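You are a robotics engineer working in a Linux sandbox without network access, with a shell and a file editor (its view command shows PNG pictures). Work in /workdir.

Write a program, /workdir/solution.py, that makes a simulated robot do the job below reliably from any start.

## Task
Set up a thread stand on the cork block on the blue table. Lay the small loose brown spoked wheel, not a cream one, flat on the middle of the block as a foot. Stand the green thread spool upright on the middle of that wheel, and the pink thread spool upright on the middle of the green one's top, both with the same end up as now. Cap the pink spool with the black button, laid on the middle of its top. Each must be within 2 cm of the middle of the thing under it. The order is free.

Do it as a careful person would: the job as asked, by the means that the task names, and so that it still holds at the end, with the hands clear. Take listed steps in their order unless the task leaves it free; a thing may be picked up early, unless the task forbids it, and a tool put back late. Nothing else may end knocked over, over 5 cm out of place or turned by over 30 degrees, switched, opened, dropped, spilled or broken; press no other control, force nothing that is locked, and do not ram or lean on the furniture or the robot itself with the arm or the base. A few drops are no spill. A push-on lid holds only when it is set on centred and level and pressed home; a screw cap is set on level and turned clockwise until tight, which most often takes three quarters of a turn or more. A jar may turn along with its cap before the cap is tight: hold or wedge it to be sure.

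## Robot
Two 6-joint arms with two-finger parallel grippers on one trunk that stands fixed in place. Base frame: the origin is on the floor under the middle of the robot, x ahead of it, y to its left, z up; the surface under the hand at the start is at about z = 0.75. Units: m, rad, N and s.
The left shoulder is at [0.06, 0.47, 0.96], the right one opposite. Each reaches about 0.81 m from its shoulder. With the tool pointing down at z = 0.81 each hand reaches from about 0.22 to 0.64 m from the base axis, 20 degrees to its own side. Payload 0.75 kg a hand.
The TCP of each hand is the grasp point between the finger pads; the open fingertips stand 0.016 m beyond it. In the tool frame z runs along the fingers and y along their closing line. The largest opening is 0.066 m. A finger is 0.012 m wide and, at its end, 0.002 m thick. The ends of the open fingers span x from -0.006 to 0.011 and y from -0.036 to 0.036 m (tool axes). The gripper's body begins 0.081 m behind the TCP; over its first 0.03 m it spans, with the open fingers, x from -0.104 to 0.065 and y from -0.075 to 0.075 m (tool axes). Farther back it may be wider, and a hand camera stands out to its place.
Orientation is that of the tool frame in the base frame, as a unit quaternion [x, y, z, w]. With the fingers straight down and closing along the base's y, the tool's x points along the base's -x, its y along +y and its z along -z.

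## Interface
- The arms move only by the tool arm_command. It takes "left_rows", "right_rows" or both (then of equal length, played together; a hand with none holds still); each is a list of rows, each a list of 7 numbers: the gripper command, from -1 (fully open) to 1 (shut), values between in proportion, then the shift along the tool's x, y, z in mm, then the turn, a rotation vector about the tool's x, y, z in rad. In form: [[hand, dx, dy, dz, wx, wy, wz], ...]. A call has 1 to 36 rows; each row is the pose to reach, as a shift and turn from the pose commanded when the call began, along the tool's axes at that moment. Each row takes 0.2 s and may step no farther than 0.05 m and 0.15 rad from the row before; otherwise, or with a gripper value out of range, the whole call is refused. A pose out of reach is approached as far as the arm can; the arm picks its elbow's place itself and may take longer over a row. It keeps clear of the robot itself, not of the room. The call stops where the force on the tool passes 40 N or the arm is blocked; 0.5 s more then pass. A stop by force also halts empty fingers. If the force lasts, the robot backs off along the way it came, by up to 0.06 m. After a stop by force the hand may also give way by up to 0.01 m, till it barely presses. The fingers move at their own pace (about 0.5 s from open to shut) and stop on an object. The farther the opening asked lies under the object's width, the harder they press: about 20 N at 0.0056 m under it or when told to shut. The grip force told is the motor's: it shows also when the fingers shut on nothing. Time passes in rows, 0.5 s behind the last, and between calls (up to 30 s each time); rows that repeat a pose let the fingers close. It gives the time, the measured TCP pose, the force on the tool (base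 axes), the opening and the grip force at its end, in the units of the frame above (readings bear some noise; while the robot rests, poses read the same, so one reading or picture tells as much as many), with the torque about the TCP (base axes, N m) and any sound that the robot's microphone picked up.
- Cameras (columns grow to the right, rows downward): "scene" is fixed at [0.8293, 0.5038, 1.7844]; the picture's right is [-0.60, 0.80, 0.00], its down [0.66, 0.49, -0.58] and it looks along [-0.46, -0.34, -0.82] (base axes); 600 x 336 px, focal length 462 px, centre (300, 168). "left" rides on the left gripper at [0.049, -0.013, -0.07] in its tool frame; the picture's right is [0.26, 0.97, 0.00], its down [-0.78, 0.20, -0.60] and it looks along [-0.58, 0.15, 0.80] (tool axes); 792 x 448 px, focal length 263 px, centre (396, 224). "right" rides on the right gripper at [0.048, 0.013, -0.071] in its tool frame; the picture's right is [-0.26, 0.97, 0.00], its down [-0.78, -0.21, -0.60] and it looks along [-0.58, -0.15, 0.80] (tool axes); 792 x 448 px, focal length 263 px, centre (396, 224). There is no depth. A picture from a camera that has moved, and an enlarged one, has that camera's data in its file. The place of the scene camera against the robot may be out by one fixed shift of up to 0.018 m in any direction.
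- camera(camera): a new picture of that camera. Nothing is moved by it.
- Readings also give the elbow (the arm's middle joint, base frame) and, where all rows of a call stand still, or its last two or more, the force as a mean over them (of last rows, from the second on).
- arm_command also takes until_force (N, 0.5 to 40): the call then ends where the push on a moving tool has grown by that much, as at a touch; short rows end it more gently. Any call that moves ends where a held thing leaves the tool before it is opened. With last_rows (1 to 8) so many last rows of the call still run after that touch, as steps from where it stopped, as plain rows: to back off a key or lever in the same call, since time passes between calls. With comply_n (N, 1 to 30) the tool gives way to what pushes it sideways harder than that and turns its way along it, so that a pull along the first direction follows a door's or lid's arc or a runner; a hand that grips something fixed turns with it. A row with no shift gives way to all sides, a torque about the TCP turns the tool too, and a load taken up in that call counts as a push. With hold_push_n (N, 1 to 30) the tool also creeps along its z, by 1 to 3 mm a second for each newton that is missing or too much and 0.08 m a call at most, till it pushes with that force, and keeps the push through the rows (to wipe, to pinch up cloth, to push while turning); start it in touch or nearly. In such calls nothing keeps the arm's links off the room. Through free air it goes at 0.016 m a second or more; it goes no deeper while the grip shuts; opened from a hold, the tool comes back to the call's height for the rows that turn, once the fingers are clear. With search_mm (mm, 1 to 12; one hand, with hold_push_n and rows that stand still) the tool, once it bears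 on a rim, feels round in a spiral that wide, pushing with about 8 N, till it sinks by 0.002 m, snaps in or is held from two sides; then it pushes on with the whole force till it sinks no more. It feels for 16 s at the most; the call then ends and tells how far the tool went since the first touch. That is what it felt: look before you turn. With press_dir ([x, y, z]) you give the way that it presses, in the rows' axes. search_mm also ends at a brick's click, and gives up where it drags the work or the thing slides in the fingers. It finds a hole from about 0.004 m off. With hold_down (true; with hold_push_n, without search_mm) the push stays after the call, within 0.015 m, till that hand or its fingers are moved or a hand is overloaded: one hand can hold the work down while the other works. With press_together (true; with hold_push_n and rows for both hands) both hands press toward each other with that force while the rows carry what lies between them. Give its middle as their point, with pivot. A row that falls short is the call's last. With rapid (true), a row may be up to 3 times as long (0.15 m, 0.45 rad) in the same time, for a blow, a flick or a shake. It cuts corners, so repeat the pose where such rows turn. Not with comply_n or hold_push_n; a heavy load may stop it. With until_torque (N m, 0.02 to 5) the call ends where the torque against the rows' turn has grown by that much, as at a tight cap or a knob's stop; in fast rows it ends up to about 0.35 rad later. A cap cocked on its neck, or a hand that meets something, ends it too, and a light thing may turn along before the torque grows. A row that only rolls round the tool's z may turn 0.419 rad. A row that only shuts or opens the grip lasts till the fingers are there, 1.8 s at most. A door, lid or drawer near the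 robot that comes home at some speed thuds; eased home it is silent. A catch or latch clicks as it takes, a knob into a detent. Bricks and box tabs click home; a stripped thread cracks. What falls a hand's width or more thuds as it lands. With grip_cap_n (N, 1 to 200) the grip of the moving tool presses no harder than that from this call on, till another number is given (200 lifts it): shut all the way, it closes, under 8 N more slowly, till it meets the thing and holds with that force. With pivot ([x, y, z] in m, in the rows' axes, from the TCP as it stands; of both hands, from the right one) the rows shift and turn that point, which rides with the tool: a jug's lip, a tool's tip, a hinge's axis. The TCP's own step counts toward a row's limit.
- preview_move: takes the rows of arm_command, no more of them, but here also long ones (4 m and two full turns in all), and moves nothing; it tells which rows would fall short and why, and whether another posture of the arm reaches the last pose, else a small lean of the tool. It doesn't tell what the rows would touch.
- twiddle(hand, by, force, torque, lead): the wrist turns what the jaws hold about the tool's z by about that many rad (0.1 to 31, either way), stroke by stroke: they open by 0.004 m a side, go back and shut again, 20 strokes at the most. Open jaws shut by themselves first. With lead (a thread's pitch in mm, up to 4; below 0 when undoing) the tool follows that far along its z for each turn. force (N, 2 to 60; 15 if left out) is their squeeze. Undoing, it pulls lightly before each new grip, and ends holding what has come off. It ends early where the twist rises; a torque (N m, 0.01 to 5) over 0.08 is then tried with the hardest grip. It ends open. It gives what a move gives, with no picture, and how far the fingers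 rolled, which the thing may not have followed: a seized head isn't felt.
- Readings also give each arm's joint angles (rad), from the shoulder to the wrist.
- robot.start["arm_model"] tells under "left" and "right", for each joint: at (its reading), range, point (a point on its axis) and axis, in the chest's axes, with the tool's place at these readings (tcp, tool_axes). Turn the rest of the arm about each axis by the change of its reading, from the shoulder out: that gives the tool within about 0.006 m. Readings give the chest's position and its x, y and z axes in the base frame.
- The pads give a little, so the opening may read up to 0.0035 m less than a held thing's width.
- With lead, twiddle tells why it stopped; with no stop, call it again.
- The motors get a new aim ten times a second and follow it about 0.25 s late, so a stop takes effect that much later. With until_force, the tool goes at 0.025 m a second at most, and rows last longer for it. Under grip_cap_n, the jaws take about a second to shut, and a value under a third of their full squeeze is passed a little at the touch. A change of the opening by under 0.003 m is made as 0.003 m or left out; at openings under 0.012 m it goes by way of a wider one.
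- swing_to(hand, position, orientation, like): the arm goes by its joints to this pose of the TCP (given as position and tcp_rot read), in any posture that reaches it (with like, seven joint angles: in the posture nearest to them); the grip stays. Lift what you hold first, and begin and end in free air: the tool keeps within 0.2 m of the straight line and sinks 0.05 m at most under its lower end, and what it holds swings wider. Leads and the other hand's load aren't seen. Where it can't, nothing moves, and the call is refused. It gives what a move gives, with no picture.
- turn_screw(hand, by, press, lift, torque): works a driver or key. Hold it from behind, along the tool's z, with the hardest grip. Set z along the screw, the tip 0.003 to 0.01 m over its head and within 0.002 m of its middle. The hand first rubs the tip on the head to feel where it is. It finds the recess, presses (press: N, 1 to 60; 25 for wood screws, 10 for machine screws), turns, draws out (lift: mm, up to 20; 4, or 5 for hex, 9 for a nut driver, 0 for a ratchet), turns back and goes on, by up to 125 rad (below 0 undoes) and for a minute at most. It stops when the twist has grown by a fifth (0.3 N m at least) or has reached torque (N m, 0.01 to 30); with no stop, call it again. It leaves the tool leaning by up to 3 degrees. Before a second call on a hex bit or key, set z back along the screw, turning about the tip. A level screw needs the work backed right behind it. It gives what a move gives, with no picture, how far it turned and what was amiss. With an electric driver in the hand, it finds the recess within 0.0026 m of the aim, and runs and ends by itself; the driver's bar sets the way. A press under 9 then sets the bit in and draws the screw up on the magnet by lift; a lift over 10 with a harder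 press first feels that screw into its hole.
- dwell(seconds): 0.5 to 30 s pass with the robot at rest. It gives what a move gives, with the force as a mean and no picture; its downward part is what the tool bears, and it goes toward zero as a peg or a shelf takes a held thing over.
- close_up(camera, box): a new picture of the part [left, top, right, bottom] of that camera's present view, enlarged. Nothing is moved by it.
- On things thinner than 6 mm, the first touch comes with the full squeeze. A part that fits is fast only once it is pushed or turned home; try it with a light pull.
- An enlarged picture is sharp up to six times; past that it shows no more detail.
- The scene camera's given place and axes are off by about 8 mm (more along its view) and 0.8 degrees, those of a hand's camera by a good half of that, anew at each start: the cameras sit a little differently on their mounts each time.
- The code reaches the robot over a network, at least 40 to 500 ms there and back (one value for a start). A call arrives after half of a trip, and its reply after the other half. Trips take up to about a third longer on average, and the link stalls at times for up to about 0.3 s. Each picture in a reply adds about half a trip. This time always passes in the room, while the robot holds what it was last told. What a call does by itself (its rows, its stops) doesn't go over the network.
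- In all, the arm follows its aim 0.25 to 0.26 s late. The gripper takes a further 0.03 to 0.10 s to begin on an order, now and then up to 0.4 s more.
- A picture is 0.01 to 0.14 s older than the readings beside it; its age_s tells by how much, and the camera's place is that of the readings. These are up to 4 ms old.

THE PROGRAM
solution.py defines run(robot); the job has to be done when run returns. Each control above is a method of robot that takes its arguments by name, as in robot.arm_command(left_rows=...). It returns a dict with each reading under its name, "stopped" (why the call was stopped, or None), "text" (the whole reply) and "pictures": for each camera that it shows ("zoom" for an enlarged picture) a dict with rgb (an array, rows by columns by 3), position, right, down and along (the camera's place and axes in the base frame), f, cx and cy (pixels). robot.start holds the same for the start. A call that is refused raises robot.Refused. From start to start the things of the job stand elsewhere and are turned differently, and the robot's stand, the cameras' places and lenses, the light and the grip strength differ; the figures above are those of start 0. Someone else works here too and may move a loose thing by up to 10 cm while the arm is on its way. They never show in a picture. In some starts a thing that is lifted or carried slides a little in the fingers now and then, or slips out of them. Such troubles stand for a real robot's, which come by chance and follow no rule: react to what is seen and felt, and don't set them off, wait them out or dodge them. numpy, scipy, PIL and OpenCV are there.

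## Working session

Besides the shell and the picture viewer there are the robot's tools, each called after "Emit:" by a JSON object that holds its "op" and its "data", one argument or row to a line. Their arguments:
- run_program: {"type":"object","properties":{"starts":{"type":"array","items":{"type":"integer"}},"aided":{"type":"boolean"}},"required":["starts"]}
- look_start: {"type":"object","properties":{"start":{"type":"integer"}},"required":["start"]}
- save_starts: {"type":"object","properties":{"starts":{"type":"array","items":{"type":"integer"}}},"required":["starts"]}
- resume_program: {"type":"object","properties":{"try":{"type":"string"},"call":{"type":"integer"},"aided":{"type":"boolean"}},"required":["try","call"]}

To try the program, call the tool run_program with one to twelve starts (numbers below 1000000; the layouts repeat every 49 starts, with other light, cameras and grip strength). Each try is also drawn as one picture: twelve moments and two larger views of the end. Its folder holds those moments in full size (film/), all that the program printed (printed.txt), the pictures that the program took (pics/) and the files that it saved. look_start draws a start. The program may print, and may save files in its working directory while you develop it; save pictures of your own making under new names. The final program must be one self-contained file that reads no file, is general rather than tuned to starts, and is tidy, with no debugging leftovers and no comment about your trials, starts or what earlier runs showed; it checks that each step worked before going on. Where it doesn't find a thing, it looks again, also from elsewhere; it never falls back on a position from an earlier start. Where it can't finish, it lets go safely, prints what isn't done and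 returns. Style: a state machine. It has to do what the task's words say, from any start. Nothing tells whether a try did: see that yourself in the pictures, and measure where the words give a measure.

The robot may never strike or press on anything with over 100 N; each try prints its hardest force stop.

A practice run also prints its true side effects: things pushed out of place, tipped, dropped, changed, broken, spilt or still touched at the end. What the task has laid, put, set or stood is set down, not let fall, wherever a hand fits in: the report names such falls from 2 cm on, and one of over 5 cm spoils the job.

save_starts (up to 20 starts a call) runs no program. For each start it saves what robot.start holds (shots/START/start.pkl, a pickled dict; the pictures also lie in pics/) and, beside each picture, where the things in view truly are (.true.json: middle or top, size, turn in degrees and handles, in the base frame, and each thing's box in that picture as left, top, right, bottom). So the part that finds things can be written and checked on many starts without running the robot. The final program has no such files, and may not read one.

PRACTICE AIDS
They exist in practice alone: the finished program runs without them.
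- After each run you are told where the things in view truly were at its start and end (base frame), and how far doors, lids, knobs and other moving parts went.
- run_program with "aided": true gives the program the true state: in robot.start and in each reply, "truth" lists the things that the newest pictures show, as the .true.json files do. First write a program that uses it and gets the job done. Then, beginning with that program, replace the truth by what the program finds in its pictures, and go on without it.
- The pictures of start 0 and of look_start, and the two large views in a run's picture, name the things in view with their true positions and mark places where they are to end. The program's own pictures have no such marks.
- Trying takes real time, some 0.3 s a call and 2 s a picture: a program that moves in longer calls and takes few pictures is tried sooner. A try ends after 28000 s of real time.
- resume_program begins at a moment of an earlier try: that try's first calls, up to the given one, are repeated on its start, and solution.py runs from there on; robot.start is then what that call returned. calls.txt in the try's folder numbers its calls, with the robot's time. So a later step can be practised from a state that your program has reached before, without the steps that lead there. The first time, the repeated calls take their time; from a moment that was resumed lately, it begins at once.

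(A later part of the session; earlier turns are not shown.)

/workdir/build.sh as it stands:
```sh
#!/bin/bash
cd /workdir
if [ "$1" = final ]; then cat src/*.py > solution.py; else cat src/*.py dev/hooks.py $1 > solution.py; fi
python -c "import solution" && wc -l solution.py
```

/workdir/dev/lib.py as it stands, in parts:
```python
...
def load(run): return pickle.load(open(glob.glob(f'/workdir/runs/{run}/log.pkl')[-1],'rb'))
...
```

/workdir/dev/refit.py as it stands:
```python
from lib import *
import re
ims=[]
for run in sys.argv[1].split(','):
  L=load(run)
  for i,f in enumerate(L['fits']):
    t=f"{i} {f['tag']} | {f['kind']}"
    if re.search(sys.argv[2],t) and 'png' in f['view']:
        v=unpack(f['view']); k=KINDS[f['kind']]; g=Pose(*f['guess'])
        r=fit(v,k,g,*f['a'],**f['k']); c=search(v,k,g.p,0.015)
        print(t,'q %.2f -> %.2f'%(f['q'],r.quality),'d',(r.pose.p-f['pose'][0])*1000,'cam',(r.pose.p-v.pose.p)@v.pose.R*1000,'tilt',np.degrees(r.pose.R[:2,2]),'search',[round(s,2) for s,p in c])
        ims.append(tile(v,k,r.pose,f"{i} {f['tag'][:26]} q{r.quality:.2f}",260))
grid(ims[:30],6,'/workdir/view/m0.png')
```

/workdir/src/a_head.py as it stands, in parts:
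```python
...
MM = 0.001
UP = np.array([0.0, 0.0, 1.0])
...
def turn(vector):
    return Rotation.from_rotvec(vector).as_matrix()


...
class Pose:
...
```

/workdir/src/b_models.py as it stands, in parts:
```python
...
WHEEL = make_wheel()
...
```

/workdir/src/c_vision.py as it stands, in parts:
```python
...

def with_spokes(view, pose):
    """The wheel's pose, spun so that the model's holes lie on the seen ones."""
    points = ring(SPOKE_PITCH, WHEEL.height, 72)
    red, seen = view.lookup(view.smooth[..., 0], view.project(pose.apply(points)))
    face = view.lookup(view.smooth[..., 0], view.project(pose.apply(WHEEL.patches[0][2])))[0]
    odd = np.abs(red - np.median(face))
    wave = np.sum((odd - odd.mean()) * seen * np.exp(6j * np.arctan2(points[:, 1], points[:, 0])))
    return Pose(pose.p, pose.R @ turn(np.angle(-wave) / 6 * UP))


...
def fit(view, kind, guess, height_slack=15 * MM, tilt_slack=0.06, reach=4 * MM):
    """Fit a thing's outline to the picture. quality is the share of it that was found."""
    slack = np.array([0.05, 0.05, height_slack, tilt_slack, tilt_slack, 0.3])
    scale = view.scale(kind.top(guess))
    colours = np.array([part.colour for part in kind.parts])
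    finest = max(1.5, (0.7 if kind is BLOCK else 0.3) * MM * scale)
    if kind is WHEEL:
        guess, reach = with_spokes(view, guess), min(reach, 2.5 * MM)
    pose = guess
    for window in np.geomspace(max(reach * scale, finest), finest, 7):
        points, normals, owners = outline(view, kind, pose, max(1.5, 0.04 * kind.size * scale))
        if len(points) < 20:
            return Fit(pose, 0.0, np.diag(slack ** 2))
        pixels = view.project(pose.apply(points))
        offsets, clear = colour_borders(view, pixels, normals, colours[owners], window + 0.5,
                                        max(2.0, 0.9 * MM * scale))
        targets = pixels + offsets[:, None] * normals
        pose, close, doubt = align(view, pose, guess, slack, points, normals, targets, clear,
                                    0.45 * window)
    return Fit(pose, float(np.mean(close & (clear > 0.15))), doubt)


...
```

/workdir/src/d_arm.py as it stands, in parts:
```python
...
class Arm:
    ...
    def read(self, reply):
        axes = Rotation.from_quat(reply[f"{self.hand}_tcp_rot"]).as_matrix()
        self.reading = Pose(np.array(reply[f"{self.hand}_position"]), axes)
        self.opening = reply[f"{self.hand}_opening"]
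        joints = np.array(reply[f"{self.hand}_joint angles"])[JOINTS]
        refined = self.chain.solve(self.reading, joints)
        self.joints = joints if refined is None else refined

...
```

```bash
cd /workdir && python - <<'EOF'
s=open('/workdir/src/c_vision.py').read()
s=s.replace("""    if kind is WHEEL:
        guess, reach = with_spokes(view, guess), min(reach, 2.5 * MM)
    pose = guess
    for window in np.geomspace(max(reach * scale, finest), finest, 7):
""","""    pose = guess
    for stage, window in enumerate(np.geomspace(max(reach * scale, finest), finest, 7)):
        if kind is WHEEL and stage < 4:
            spin = turn(spoke_angle(view, pose) * pose.R[:, 2])
            pose, guess = Pose(pose.p, spin @ pose.R), Pose(guess.p, spin @ guess.R)
""").replace('''def with_spokes(view, pose):
    """The wheel's pose, spun so that the model's holes lie on the seen ones."""''','''def spoke_angle(view, pose):
    """The turn about its axis that brings the wheel model's holes onto the seen ones."""''').replace("return Pose(pose.p, pose.R @ turn(np.angle(-wave) / 6 * UP))","return np.angle(-wave) / 6")
s=s.replace("""        targets = pixels + offsets[:, None] * normals
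        pose, close""","""        if kind is WHEEL and stage == 0:
            clear[owners > 1] = 0
        targets = pixels + offsets[:, None] * normals
        pose, close""")
open('/workdir/src/c_vision.py','w').write(s)
EOF
cd dev; python refit.py 007_start0 'brown wheel$' | cut -c1-70; cd ..; ./build.sh
cat > dev/st.py <<'EOF'
from lib import *
np.set_printoptions(precision=1,suppress=True,linewidth=200)
for run in sys.argv[1].split(','):
    L=load(run); print(run)
    for t,tag,nxt,lv,h,pl,held,skew,job in L['extra']:
        qs=[f['q'] for f in L['fits'] if f['tag']==tag]
        print(' %5.0f %-15s>%-8s L%d %s'%(t,tag,nxt,lv,h[0]),'held',held and held[0]*1000,'skew',np.degrees(skew),'job', job and '%.1f l%.0f'%(job[0],np.degrees(np.arcsin(-job[1][2,0]))), job and job[3])
EOF
```

```text
0 hover brown wheel | brown wheel q 1.00 -> 1.00 d [-0.11  0.24  1.4 ]
1 hover brown wheel | brown wheel q 1.00 -> 1.00 d [ 0.02 -0.03 -0.02]
2 look brown wheel 60 | brown wheel q 1.00 -> 1.00 d [ 0.04 -0.03 -0.0
3 look brown wheel 15 | brown wheel q 1.00 -> 1.00 d [ 0.03 -0.02  0. 
4 look brown wheel 4 | brown wheel q 1.00 -> 1.00 d [ 0.04 -0.02  0.02
5 down brown wheel | brown wheel q 1.00 -> 1.00 d [ 0.05 -0.04 -0.02] 
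6 grip brown wheel | brown wheel q 1.00 -> 1.00 d [ 0.06 -0.06 -0.04] 
7 lift brown wheel | brown wheel q 0.95 -> 0.99 d [-0.12  0.09  0.4 ] 
8 carry brown wheel | brown wheel q 0.60 -> 0.81 d [0.17 0.08 0.88] ca
10 over brown wheel 12 | brown wheel q 0.36 -> 0.56 d [0.28 0.07 0.8 ]
12 over brown wheel 4 | brown wheel q 0.54 -> 0.83 d [ 0.18 -0.03  0.2
14 set brown wheel | brown wheel q 0.93 -> 0.86 d [-0.01 -0.02  0.04] 
15 set brown wheel | brown wheel q 0.92 -> 0.92 d [ 0.06 -0.03 -0.11] 
17 retreat brown wheel | brown wheel q 0.07 -> 0.90 d [-2.78 -2.49 -1.
28 carry green spool | brown wheel q 0.07 -> 0.17 d [ 3.53 -2.32  0.12
30 over green spool 12 | brown wheel q 0.87 -> 0.88 d [ 0.26 -0.12 -0.
32 over green spool 4 | brown wheel q 0.68 -> 0.73 d [ 0.34 -0.19 -1.1
1413 solution.py
```

Emit:
{"op": "run_program", "data": {
  "starts": [0,8,9,12]
}}

```text
start 0: the program ran to its end; ended at 334 s after 212 calls; force stops 0; side effects: none; picture: runs/008_start0/film.png
truly, at the start (base frame, m): spare wheel middle [0.261, 0.147, 0.751], turned -171.0 degrees; sanding block middle [0.471, 0.17, 0.765], turned -50.0 degrees; thread spool middle [0.461, 0.349, 0.771], turned -74.0 degrees; thread spool middle [0.418, 0.07, 0.771], turned 6.0 degrees; button middle [0.417, -0.029, 0.752], turned -81.0 degrees; front bumper middle [0.543, 0.327, 0.751], turned -12.0 degrees; rear bumper middle [0.567, 0.36, 0.751], turned -49.0 degrees; side panel middle [0.635, 0.44, 0.807], turned 18.0 degrees; hub disc middle [0.586, 0.383, 0.751], turned -25.0 degrees; hub disc middle [0.594, 0.322, 0.751], turned -132.0 degrees; dashboard middle [0.616, 0.391, 0.751], turned -109.0 degrees; axle bar middle [0.583, 0.28, 0.751], turned -80.0 degrees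; windscreen frame middle [0.635, 0.469, 0.789], turned 108.0 degrees; nose panel middle [0.612, 0.29, 0.751], turned -101.0 degrees; console rib middle [0.64, 0.39, 0.751], turned -99.0 degrees; button middle [0.4, -0.096, 0.752], turned -90.0 degrees
truly, at the end (base frame, m): spare wheel middle [0.469, 0.169, 0.781], turned -87.0 degrees; sanding block middle [0.47, 0.17, 0.765], turned -50.0 degrees; thread spool middle [0.47, 0.168, 0.804], turned -19.0 degrees; thread spool middle [0.471, 0.168, 0.847], turned 18.0 degrees; button middle [0.471, 0.167, 0.87], turned -63.0 degrees; kitchen scale middle [0.62, -0.63, 0.899], turned -90.0 degrees; front bumper middle [0.543, 0.327, 0.751], turned -12.0 degrees; side panel middle [0.635, 0.44, 0.807], turned 18.0 degrees; rear bumper middle [0.567, 0.36, 0.751], turned -49.0 degrees; hub disc middle [0.586, 0.383, 0.751], turned -25.0 degrees; windscreen frame middle [0.635, 0.469, 0.789], turned 108.0 degrees; side panel middle [0.63, 0.456, 0.757], turned 18.0 degrees; steering wheel middle [0.638, 0.455, 0.771], turned 108.0 degrees; dashboard middle [0.616, 0.391, 0.751], turned -109.0 degrees; display base middle [0.555, -0.255, 0.756], turned -90.0 degrees; hub disc middle [0.594, 0.322, 0.751], turned -132.0 degrees
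The brown wheel is 1.8 mm off the middle of the cork block.
The green spool is 8.1 mm off the middle of the brown wheel.
The green spool is 4.9 mm off the middle of the brown wheel.
The pink spool is 2.5 mm off the middle of the green spool.
The black button is 4.6 mm off the middle of the pink spool.
The thread stand is built.

start 8: the program ran to its end; ended at 1443 s after 594 calls; force stops 0; side effects: button tipped; button was dropped, not set down; picture: runs/008_start8/film.png
truly, at the start (base frame, m): spare wheel middle [0.34, -0.079, 0.751], turned 8.0 degrees; sanding block middle [0.526, 0.02, 0.765], turned -1.0 degrees; thread spool middle [0.358, 0.176, 0.771], turned -14.0 degrees; thread spool middle [0.389, -0.075, 0.771], turned 76.0 degrees; button middle [0.535, -0.091, 0.752], turned 71.0 degrees; button middle [0.5, -0.209, 0.752], turned -90.0 degrees
truly, at the end (base frame, m): spare wheel middle [0.538, 0.006, 0.781], turned 30.0 degrees; sanding block middle [0.526, 0.02, 0.765], turned 0.0 degrees; thread spool middle [0.548, 0.004, 0.804], turned -8.0 degrees; thread spool middle [0.544, 0.005, 0.847], turned 131.0 degrees; button middle [0.522, 0.024, 0.783], turned 9.0 degrees; kitchen scale tare button middle [0.634, -0.585, 0.909], slid to -0.0 (shut 0.0, open 0.002); button middle [0.5, -0.209, 0.752], turned -90.0 degrees; plywood trial strip middle [0.605, -0.76, 0.891], turned -90.0 degrees; front bumper middle [0.643, 0.427, 0.751], turned -12.0 degrees; kitchen scale middle [0.72, -0.53, 0.899], turned -90.0 degrees
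truly, parts that move: kitchen scale tare button slides from 0 (shut) to 2 (open) mm: -0 at the start, -0 to -0 on the way, -0 at the end
The brown wheel is 0.1 mm off the middle of the cork block.
The green spool is 1.7 mm off the middle of the brown wheel.
The pink spool is 2.3 mm off the middle of the green spool.
The pink spool is 1.8 mm off the middle of the green spool.
The black button is 8.5 mm off the middle of the pink spool.
The pink spool is 3.3 mm off the middle of the green spool.
SET_DOWN: the pink spool is no longer where it was
The pink spool is 25.4 mm off the middle of the green spool.
SET_DOWN: the green spool is no longer where it was
FIND: the brown wheel is nowhere to be seen
FIND: the brown wheel is nowhere to be seen
FIND: the brown wheel is nowhere to be seen
FIND: the brown wheel is nowhere to be seen
FIND: the brown wheel is nowhere to be seen
FIND: the brown wheel is nowhere to be seen
FIND: the brown wheel is nowhere to be seen
FIND: the brown wheel is nowhere to be seen
FIND: the brown wheel is nowhere to be seen
FIND: the brown wheel is nowhere to be seen
FIND: the brown wheel is nowhere to be seen
FIND: the brown wheel is nowhere to be seen
Not done. Not known to be in place: brown wheel, green spool, pink spool, black button

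start 9: the program ran to its end; ended at 231 s after 107 calls; force stops 0; side effects: none; picture: runs/008_start9/film.png
truly, at the start (base frame, m): spare wheel middle [0.226, 0.094, 0.751], turned 40.0 degrees; sanding block middle [0.306, 0.0, 0.765], turned -90.0 degrees; thread spool middle [0.264, 0.231, 0.771], turned -15.0 degrees; thread spool middle [0.245, -0.038, 0.771], turned 14.0 degrees; button middle [0.424, -0.069, 0.752], turned 125.0 degrees; front bumper middle [0.543, 0.327, 0.751], turned -12.0 degrees; rear bumper middle [0.567, 0.36, 0.751], turned -49.0 degrees; axle bar middle [0.583, 0.28, 0.751], turned -80.0 degrees; hub disc middle [0.594, 0.322, 0.751], turned -132.0 degrees; hub disc middle [0.586, 0.383, 0.751], turned -25.0 degrees; side panel middle [0.635, 0.44, 0.807], turned 18.0 degrees; nose panel middle [0.612, 0.29, 0.751], turned -101.0 degrees; dashboard middle [0.616, 0.391, 0.751], turned -109.0 degrees; spoked wheel middle [0.604, 0.218, 0.751], turned 6.0 degrees; seat side middle [0.642, 0.274, 0.751], turned -68.0 degrees; console rib middle [0.64, 0.39, 0.751], turned -99.0 degrees
truly, at the end (base frame, m): 
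CARRY: the left arm was stopped: stopped in row 8 (left hand): the held thing left the tool; the commanded pose is now the measured one
SET_DOWN: the left arm was stopped: stopped in row 8 (left hand): the held thing left the tool; the commanded pose is now the measured one
CHOOSE: neither hand can take the brown wheel
CHOOSE: neither hand can take the brown wheel
CHOOSE: neither hand can take the brown wheel
CHOOSE: neither hand can take the brown wheel
CHOOSE: neither hand can take the brown wheel
CHOOSE: neither hand can take the brown wheel
CHOOSE: neither hand can take the brown wheel
CHOOSE: neither hand can take the brown wheel
CHOOSE: neither hand can take the brown wheel
CHOOSE: neither hand can take the brown wheel
CHOOSE: neither hand can take the brown wheel
CHOOSE: neither hand can take the brown wheel
Not done. Not known to be in place: brown wheel, green spool, pink spool, black button

start 12: the program ran to its end; ended at 651 s after 350 calls; force stops 0; side effects: none; picture: runs/008_start12/film.png
truly, at the start (base frame, m): spare wheel middle [0.288, 0.238, 0.751], turned -132.0 degrees; sanding block middle [0.387, 0.196, 0.765], turned -135.0 degrees; thread spool middle [0.257, 0.298, 0.771], turned -139.0 degrees; thread spool middle [0.218, -0.013, 0.771], turned 137.0 degrees; button middle [0.414, 0.129, 0.752], turned 79.0 degrees; spoked wheel middle [0.273, 0.51, 0.751], turned 51.0 degrees; wood chip middle [0.18, 0.496, 0.751], turned -57.0 degrees; spoked wheel middle [0.307, 0.546, 0.751], turned 55.0 degrees; axle bar middle [0.214, 0.54, 0.751], turned -35.0 degrees; button middle [0.474, 0.021, 0.752], turned -45.0 degrees; floor plate middle [0.28, 0.564, 0.754], turned -78.0 degrees; nose panel middle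 [0.228, 0.567, 0.751], turned -56.0 degrees; seat side middle [0.26, 0.577, 0.751], turned -23.0 degrees; spoked wheel middle [0.332, 0.573, 0.751], turned 1.0 degrees; spoked wheel middle [0.303, 0.587, 0.751], turned 39.0 degrees; front bumper middle [0.153, 0.545, 0.751], turned 33.0 degrees
truly, at the end (base frame, m): spare wheel middle [0.387, 0.197, 0.781], turned -111.0 degrees; sanding block middle [0.387, 0.196, 0.765], turned -135.0 degrees; thread spool middle [0.218, 0.222, 0.771], turned -146.0 degrees; thread spool middle [0.218, -0.013, 0.771], turned 137.0 degrees; button middle [0.414, 0.129, 0.752], turned 79.0 degrees; spoked wheel middle [0.273, 0.51, 0.751], turned 51.0 degrees; spoked wheel middle [0.307, 0.546, 0.751], turned 55.0 degrees; floor plate middle [0.28, 0.564, 0.754], turned -78.0 degrees; spoked wheel middle [0.332, 0.573, 0.751], turned 1.0 degrees; axle bar middle [0.214, 0.54, 0.751], turned -35.0 degrees; seat side middle [0.26, 0.577, 0.751], turned -23.0 degrees; spoked wheel middle [0.303, 0.587, 0.751], turned 39.0 degrees; nose panel middle [0.228, 0.567, 0.751], turned -56.0 degrees; wood chip middle [0.18, 0.496, 0.751], turned -57.0 degrees; hub disc middle [0.193, 0.577, 0.751], turned -87.0 degrees; wing mirror middle [0.244, 0.612, 0.751], turned -71.0 degrees
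PREPARE: the right arm cannot reach [0.3 0.  1. ]
INSPECT: the cork block is not where it was
The brown wheel is 1.8 mm off the middle of the cork block.
APPROACH: the green spool is not where it was
APPROACH: the green spool is not where it was
APPROACH: the green spool is not where it was
APPROACH: the green spool is not where it was
APPROACH: the green spool is not where it was
APPROACH: the green spool is not where it was
APPROACH: the green spool is not where it was
APPROACH: the green spool is not where it was
APPROACH: the green spool is not where it was
APPROACH: the green spool is not where it was
APPROACH: the green spool is not where it was
APPROACH: the green spool is not where it was
Not done. Not known to be in place: green spool, pink spool, black button
```

```bash
cd /workdir/dev && python st.py 008_start8 | head -62 | cut -c1-150
```

```text
008_start8
    21 prepare        >CHOOSE   L1 l held None skew [0. 0. 0.] job None None
    21 choose         >INSPECT  L1 l held None skew [0. 0. 0.] job 2.3 l21 None
    30 inspect brown  >CHOOSE   L1 l held None skew [ 0.5 -0.8 -0. ] job 2.3 l21 None
    30 choose brown   >APPROACH L1 l held None skew [ 0.5 -0.8 -0. ] job 3.3 l21 None
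    39 approach brown >GRIP     L1 l held None skew [ 0.7 -0.   0.2] job 3.4 l27 None
    73 grip brown     >CARRY    L1 l held [ 8.2 -0.1 17.8] skew [0.7 0.1 0.6] job 3.4 l27 None
    80 carry brown    >SET_DOWN L1 l held [ 8.2 -0.  17.7] skew [0.7 0.1 0.6] job 3.4 l27 None
    94 set_down brown >RELEASE  L1 l held [ 8.1  0.  18. ] skew [ 0.8 -0.1 -0. ] job 3.4 l27 None
    99 release brown  >INSPECT  L2 l held None skew [ 0.8 -0.1 -0. ] job 3.4 l27 None
   104 inspect brown  >CHOOSE   L2 l held None skew [ 0.8 -0.3  0. ] job 3.4 l27 None
   104 choose brown   >APPROACH L2 l held None skew [ 0.8 -0.3  0. ] job 1.8 l27 None
   116 approach green >GRIP     L2 l held None skew [ 0.7  0.2 -2.4] job 1.8 l27 None
   133 grip green     >CARRY    L2 l held [16.1  0.6 36.9] skew [ 0.6 -0.1 -1.7] job 1.8 l27 None
   141 carry green    >SET_DOWN L2 l held [16.3  0.5 36.7] skew [ 0.6 -0.1 -1.7] job 1.8 l27 None
   155 set_down green >RELEASE  L2 l held [16.2  0.6 36.7] skew [ 0.9  0.4 -1. ] job 1.8 l27 None
   161 release green  >INSPECT  L3 l held None skew [ 0.9  0.4 -1. ] job 1.8 l27 None
   166 inspect green  >CHOOSE   L3 l held None skew [ 0.8  0.  -1. ] job 1.8 l27 None
   166 choose green   >APPROACH L3 l held None skew [ 0.8  0.  -1. ] job 2.0 l27 None
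   172 approach pink  >GRIP     L3 l held None skew [ 0.9  0.2 -1. ] job 2.0 l27 None
   190 grip pink      >CARRY    L3 l held [16.4 -0.2 37. ] skew [ 0.9  0.2 -0.4] job 2.0 l27 None
   197 carry pink     >SET_DOWN L3 l held [16.4 -0.2 37. ] skew [ 0.9  0.2 -0.4] job 2.0 l27 None
   210 set_down pink  >RELEASE  L3 l held [16.4 -0.2 36.9] skew [ 0.8  0.4 -0.2] job 2.0 l27 None
   215 release pink   >INSPECT  L4 l held None skew [ 0.8  0.4 -0.2] job 2.0 l27 None
   219 inspect pink   >CHOOSE   L4 l held None skew [ 0.8  0.3 -0.2] job 2.0 l27 None
   228 choose pink    >INSPECT  L4 r held None skew [0. 0. 0.] job 6.3 l27 None
   237 inspect black  >CHOOSE   L4 r held None skew [ 0.2 -2.3  0. ] job 6.3 l27 None
   237 choose black   >APPROACH L4 r held None skew [ 0.2 -2.3  0. ] job 6.0 l33 None
   242 approach black >GRIP     L4 r held None skew [-0.2 -2.8  0.1] job 6.0 l33 None
   279 grip black     >CARRY    L4 r held [ 9.8  0.  16.8] skew [-0.4 -3.9  0.7] job 6.0 l33 None
   286 carry black    >SET_DOWN L4 r held [10.   0.3 15.4] skew [-0.4 -3.9  0.7] job 6.0 l33 None
   300 set_down black >RELEASE  L4 r held [10.   0.3 15.6] skew [-1.6 -2.6  1. ] job 6.0 l33 None
   305 release black  >INSPECT  L5 r held None skew [-1.6 -2.6  1. ] job 6.0 l33 None
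   307 inspect black  >CHOOSE   L4 r held None skew [-1.6 -2.8  1. ] job 6.0 l33 None
   319 choose black   >INSPECT  L4 l held None skew [ 0.8  0.3 -0.2] job 5.4 l27 None
   327 inspect black  >CHOOSE   L4 l held None skew [ 0.7 -0.8 -0.2] job 5.4 l27 None
   327 choose black   >APPROACH L4 l held None skew [ 0.7 -0.8 -0.2] job 4.4 l27 None
   331 approach black >GRIP     L4 l held None skew [ 0.9 -0.  -0.2] job 5.9 l27 None
   350 grip black     >CARRY    L4 l held [ 0.   0.6 20.6] skew [ 1.3  0.7 -0.6] job 5.9 l27 None
   354 carry black    >SET_DOWN L4 l held [-0.4  0.4 21.3] skew [ 1.3  0.7 -0.6] job 5.9 l27 None
   357 recover black  >CARRY    L4 l held [-0.4  0.4 21.3] skew [ 1.3  0.7 -0.6] job 5.9 l27 [0.5 0.  0.9]
   361 carry black    >SET_DOWN L4 l held [ 0.6  0.3 19.8] skew [ 1.3  0.7 -0.6] job 5.9 l27 [0.5 0.  0.9]
   388 set_down black >RELEASE  L4 l held [ 0.6  0.3 19.8] skew [ 1.3  0.7 -0.6] job 5.9 l27 [0.5 0.  0.9]
   393 release black  >CHOOSE   L4 l held None skew [ 1.3  0.7 -0.6] job 5.9 l27 [0.5 0.  0.9]
   393 choose black   >INSPECT  L4 l held None skew [ 1.3  0.7 -0.6] job 9.5 l27 None
   397 inspect black  >CHOOSE   L3 l held None skew [ 1.2  0.4 -0.7] job 9.5 l27 None
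   397 choose black   >APPROACH L3 l held None skew [ 1.2  0.4 -0.7] job 4.5 l33 None
   401 approach pink  >GRIP     L3 l held None skew [ 0.9  0.4 -0.6] job 4.6 l33 None
   419 grip pink      >CARRY    L3 l held [16.4  1.1 33.4] skew [0.8 0.4 0. ] job 4.6 l33 None
   424 carry pink     >SET_DOWN L3 l held [16.4  1.1 33.3] skew [0.8 0.4 0. ] job 4.6 l33 None
   427 recover pink   >CARRY    L3 l held [16.4  1.1 33.3] skew [0.8 0.4 0. ] job 4.6 l33 [0.5 0.  0.8]
   432 carry pink     >SET_DOWN L3 l held [16.4  1.1 33.2] skew [0.8 0.4 0. ] job 4.6 l33 [0.5 0.  0.8]
   447 set_down pink  >RELEASE  L3 l held [16.4  1.1 33.2] skew [0.8 0.4 0. ] job 4.6 l33 [0.5 0.  0.8]
   452 release pink   >CHOOSE   L3 l held None skew [0.8 0.4 0. ] job 4.6 l33 [0.5 0.  0.8]
   452 choose pink    >INSPECT  L3 l held None skew [0.8 0.4 0. ] job 5.0 l33 None
   457 inspect pink   >CHOOSE   L1 l held None skew [0.8 0.1 0. ] job 5.0 l33 None
   457 choose pink    >FIND     L1 l held None skew [0.8 0.1 0. ] job 5.0 l33 None
   540 recover pink   >CHOOSE   L1 r held None skew [-1.6 -2.8  1. ] job 5.0 l33 None
   540 choose pink    >FIND     L1 r held None skew [-1.6 -2.8  1. ] job 5.0 l33 None
   623 recover pink   >CHOOSE   L1 r held None skew [-1.6 -2.8  1. ] job 5.0 l33 None
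   623 choose pink    >FIND     L1 r held None skew [-1.6 -2.8  1. ] job 5.0 l33 None
   707 recover pink   >CHOOSE   L1 r held None skew [-1.6 -2.8  1. ] job 5.0 l33 None
```

View /workdir/runs/008_start8/film.png

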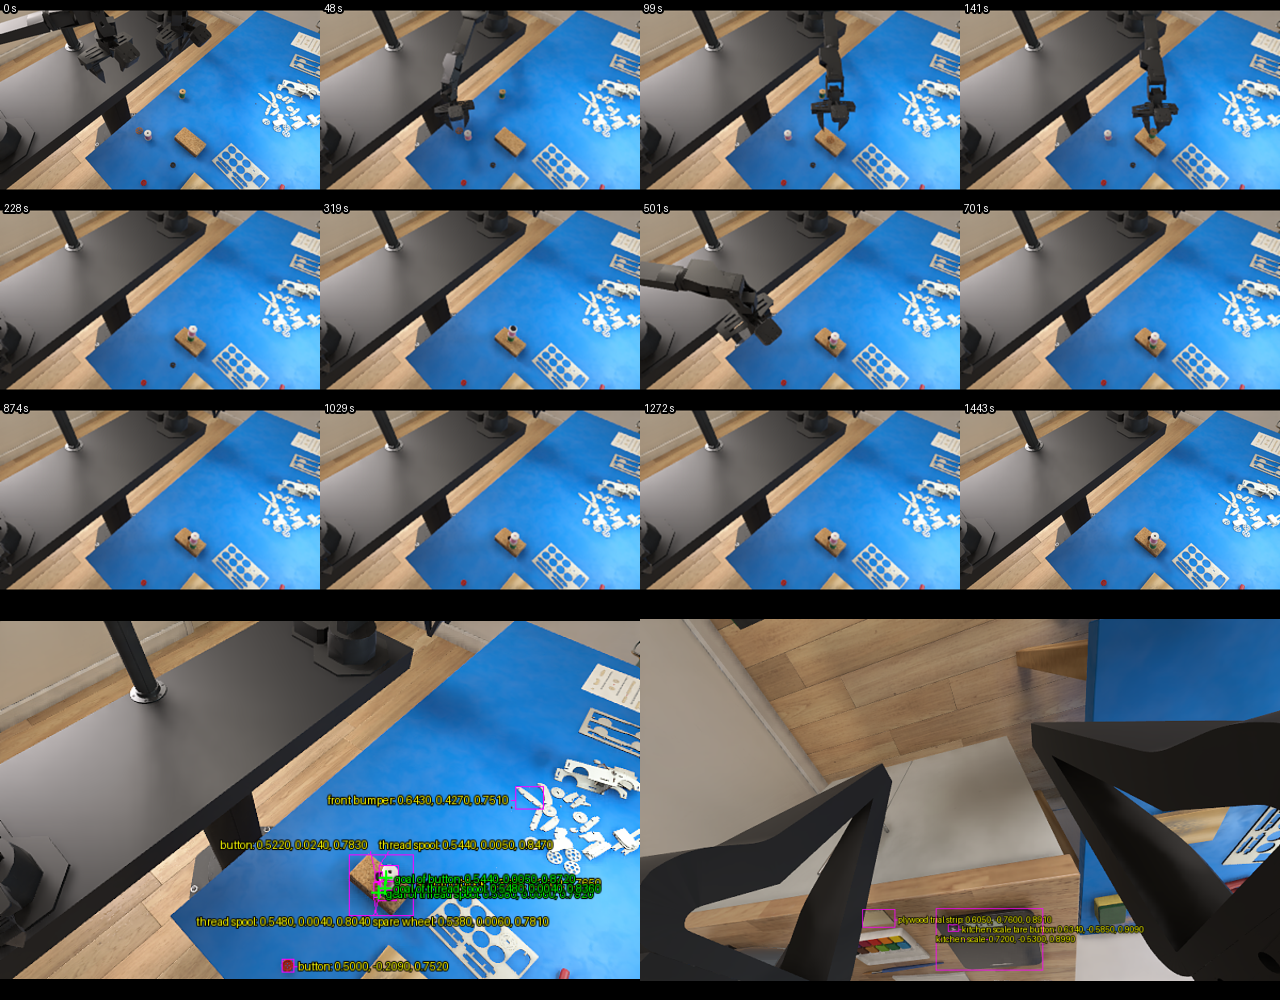

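```bash
cd /workdir && ls && wc -l src/*.py dev/*.py && cat src/a_head.py src/b_models.py
```

```text
build.sh
dev
pics
runs
shots
solution.py
src
start0
view
   70 src/a_head.py
  159 src/b_models.py
  322 src/c_vision.py
  259 src/d_arm.py
   95 src/e_plan.py
  431 src/f_task.py
   53 dev/colstat.py
   19 dev/exp2.py
   37 dev/exp3.py
  103 dev/exp4.py
   36 dev/explib.py
   26 dev/fing.py
   90 dev/fing2.py
    7 dev/gal.py
   63 dev/geo.py
   77 dev/hooks.py
   31 dev/kin.py
   29 dev/lib.py
   14 dev/mont.py
    7 dev/mv.py
   27 dev/pnp0.py
   13 dev/refit.py
   10 dev/show.py
    7 dev/st.py
   16 dev/summ.py
   17 dev/t1.py
   15 dev/t2.py
   15 dev/t3.py
   14 dev/t4.py
 2062 total
"""Build a thread stand on the cork block: wheel, green spool, pink spool, black button.

The scene camera gives a rough map. Every grip and every set-down is then steered by the
hand's own camera, which fits a solid model to the outline of the thing and relates it to
the fingertips seen in the same picture. Units are m and rad, in the base frame.
"""
from dataclasses import dataclass, field, replace
from enum import Enum, auto
from functools import cached_property

import cv2
import numpy as np
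from scipy.spatial.transform import Rotation

MM = 0.001
UP = np.array([0.0, 0.0, 1.0])
TABLE_Z = 0.75


# ----------------------------------------------------------------------------- geometry

def turn(vector):
    return Rotation.from_rotvec(vector).as_matrix()


def turn_of(matrix):
    return Rotation.from_matrix(matrix).as_rotvec()


def unit(vector):
    return vector / np.maximum(np.linalg.norm(vector, axis=-1, keepdims=True), 1e-12)


def turn_onto(a, b):
    """The smallest rotation that takes the unit vector a to the unit vector b."""
    axis = np.cross(a, b)
    return turn(unit(axis) * np.arctan2(np.linalg.norm(axis), a @ b))


def flat_distance(a, b):
    return float(np.linalg.norm(np.asarray(a)[:2] - np.asarray(b)[:2]))


def ring(radius, z, count=48, centre=(0.0, 0.0), span=(-np.pi, np.pi)):
    angles = span[0] + (np.arange(count) + 0.5) * (span[1] - span[0]) / count
    return np.column_stack([centre[0] + radius * np.cos(angles),
                            centre[1] + radius * np.sin(angles), np.full(count, z)])


@dataclass(frozen=True, eq=False)
class Pose:
    p: np.ndarray
    R: np.ndarray = field(default_factory=lambda: np.eye(3))

    def __matmul__(self, other):
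        return Pose(self.p + self.R @ other.p, self.R @ other.R)

    def inverse(self):
        return Pose(-self.R.T @ self.p, self.R.T)

    def apply(self, points):
        return self.p + np.asarray(points) @ self.R.T

    def shifted(self, shift):
        return Pose(self.p + shift, self.R)

    @property
    def tilt(self):
        return float(np.arccos(np.clip(self.R[2, 2], -1, 1)))



# ----------------------------------------------------------------------------- the things

@dataclass(frozen=True, eq=False)
class Part:
    """A convex piece of a thing, or a hole in it, whose outline is a border of its colour."""
    points: np.ndarray
    colour: str
    hole: bool = False


@dataclass(frozen=True, eq=False)
class Kind:
    """A solid model, with its origin in the middle of its underside.

    Its footprint is a rectangle of these half sides, widened by the radius. parts run from
    the top down. patches are (colour, wanted, points), with x toward the camera for round
    things; they say which colours to expect on and around the thing.
    """
    name: str
    radius: float
    height: float
    parts: tuple = ()
    patches: tuple = ()
    half: tuple = (0.0, 0.0)

    @property
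    def thin(self):
        return self.height < 10 * MM

    @property
    def size(self):
        return self.radius + float(np.hypot(*self.half))

    @cached_property
    def hull(self):
        return np.vstack([part.points for part in self.parts])

    def middle(self, pose):
        return pose.apply(self.height / 2 * UP)

    def top(self, pose):
        return pose.apply(self.height * UP)

    def distance(self, pose, points):
        """How far points are from the thing, taken as a column that reaches down to the floor."""
        local = (points - pose.p) @ pose.R
        aside = np.linalg.norm(np.maximum(np.abs(local[..., :2]) - self.half, 0), axis=-1)
        return np.maximum(aside - self.radius, local[..., 2] - self.height)


def surround(radius, height, count=16):
    """Points just outside the outline of a cylinder that is seen from +x and above."""
    points = ring(radius, 0.0, count)
    points[:, 2] = height * np.clip(0.5 - 1.5 * points[:, 0] / radius, 0, 1)
    return points


SPOKE_PITCH = 9.7 * MM


def make_wheel():
    radius, height = 15.4 * MM, 3 * MM
    holes = [ring(3.95 * MM, height, 24)]
    holes += [ring(2.73 * MM, height, 24, centre) for centre in ring(SPOKE_PITCH, 0, 6)[:, :2]]
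    parts = [Part(ring(radius, height, 96), "brown")] + [Part(h, "brown", True) for h in holes]
    face = np.vstack([ring(13.8 * MM, height, 16), ring(5.5 * MM, height, 8)])
    patches = [("brown", True, face),
               ("hollow", True, ring(1.5 * MM, height, 4)),
               ("hollow", True, np.vstack([ring(SPOKE_PITCH, height, 25), ring(MM, height, 15)])),
               ("hollow", False, face)]
    return Kind("brown wheel", radius, height, tuple(parts), tuple(patches))


def make_spool(name, thread, flange):
    radius, height, core, neck = 14.03 * MM, 43.2 * MM, 12.62 * MM, 7.8 * MM
    foot = np.vstack([ring(radius - 1.1 * MM, 0, 96), ring(radius, 1.1 * MM, 96),
                      ring(radius, 4.05 * MM, 96)])
    parts = [Part(foot * [1, 1, -1] + height * UP, flange),
             Part(ring(3.4 * MM, height, 24), flange, True),
             Part(np.vstack([ring(core, neck, 96), ring(core, height - neck, 96)]), thread),
             Part(foot, flange)]
    front = np.vstack([ring(core, z * MM, 7, span=(-1.2, 1.2)) for z in (10, 16, 22)])
    patches = [(flange, True, np.vstack([ring(r * MM, height, 10) for r in (7, 12)])),
               (thread, True, front),
               (thread, False, surround(19 * MM, height)),
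               ("hollow", True, np.vstack([ring(MM, height, 4)]))]
    return Kind(name, radius, height, tuple(parts), tuple(patches))


def make_button(radius=10.7 * MM, bead=1.7 * MM):
    height = 4 * MM
    rim = np.vstack([ring(radius - bead + bead * np.cos(a), height / 2 + bead * np.sin(a), 64)
                     for a in np.linspace(-1.4, 1.4, 9)])
    patches = [("black", True, ring(9 * MM, 0.8 * height, 16)),
               ("grey", True, ring(5 * MM, 0.6 * height, 8)),
               ("black", False, surround(14.5 * MM, height))]
    return Kind("black button", radius, height, (Part(rim, "black"),), tuple(patches))


def make_block():
    half, height, bead = np.array([52.0, 28.0]) * MM, 30 * MM, 3 * MM
    ball = np.vstack([ring(bead * np.cos(a), bead * np.sin(a), 12)
                      for a in np.linspace(-1.5, 1.5, 7)])
    corners = [[i * half[0], j * half[1], z]
               for i in (-1, 1) for j in (-1, 1) for z in (bead, height - bead)]
    top = np.array([[x, y, height] for x in np.linspace(-49, 49, 7) * MM
                    for y in np.linspace(-25, 25, 4) * MM])
    x, y = half + 10 * MM
    border = [[u, s * y] for u in np.linspace(-x, x, 6) for s in (-1, 1)]
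    border += [[s * x, v] for v in np.linspace(-y, y, 5)[1:-1] for s in (-1, 1)]
    around = np.array([[u, v, z] for u, v in border for z in (0, height)])
    patches = [("tan", True, top), ("speckled", True, top), ("tan", False, around)]
    parts = (Part(np.vstack([corner + ball for corner in corners]), "tan"),)
    return Kind("cork block", bead, height, parts, tuple(patches), tuple(half))


BLOCK = make_block()
WHEEL = make_wheel()
GREEN = make_spool("green spool", "green", "tan")
PINK = make_spool("pink spool", "pink", "white")
BUTTON = make_button()
STAND = (BLOCK, WHEEL, GREEN, PINK, BUTTON)

DECK = Kind("robot's deck", 0.0, 0.083, half=(0.275, 0.6))
DECK_POSE = Pose(np.array([-0.1, 0.0, TABLE_Z]))

TIP_Z = 16 * MM
TIP_X = 3.8 * MM
TIP_HALF_WIDTH = 5 * MM
FULL_OPENING = 66 * MM


def finger_section(side, opening, rise):
    """Corners of a finger, rise behind its end, in the tool frame.

    In order: outer and inner corner on the camera's side, inner and outer one on the far side.
    """
    inner = opening / 2 + 0.093 * rise
    outer = opening / 2 + 1.55 * MM + 0.46 * rise
    near = TIP_X + TIP_HALF_WIDTH + 0.19 * rise
    far = TIP_X - TIP_HALF_WIDTH - 0.35 * rise
    corners = [(near, outer), (near, inner), (far, inner), (far, outer)]
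    return np.array([[x, side * y, TIP_Z - rise] for x, y in corners])


def lattice(*spans):
    """Points 12 mm or less apart in a box, given by its (low, high) in mm along each axis."""
    axes = [np.linspace(low, high, int((high - low) / 12) + 2) * MM for low, high in spans]
    return np.stack(np.meshgrid(*axes), axis=-1).reshape(-1, 3)


def hand_points(opening):
    """Points that fill the fingers, the gripper's body and its camera, in the tool frame."""
    fingers = [finger_section(side, opening, rise * MM)
               for side in (-1, 1) for rise in range(0, 91, 6)]
    return np.vstack([*fingers, lattice((-104, 65), (-75, 75), (-104, -81)),
                      lattice((30, 80), (-36, 36), (-81, -58))])
```

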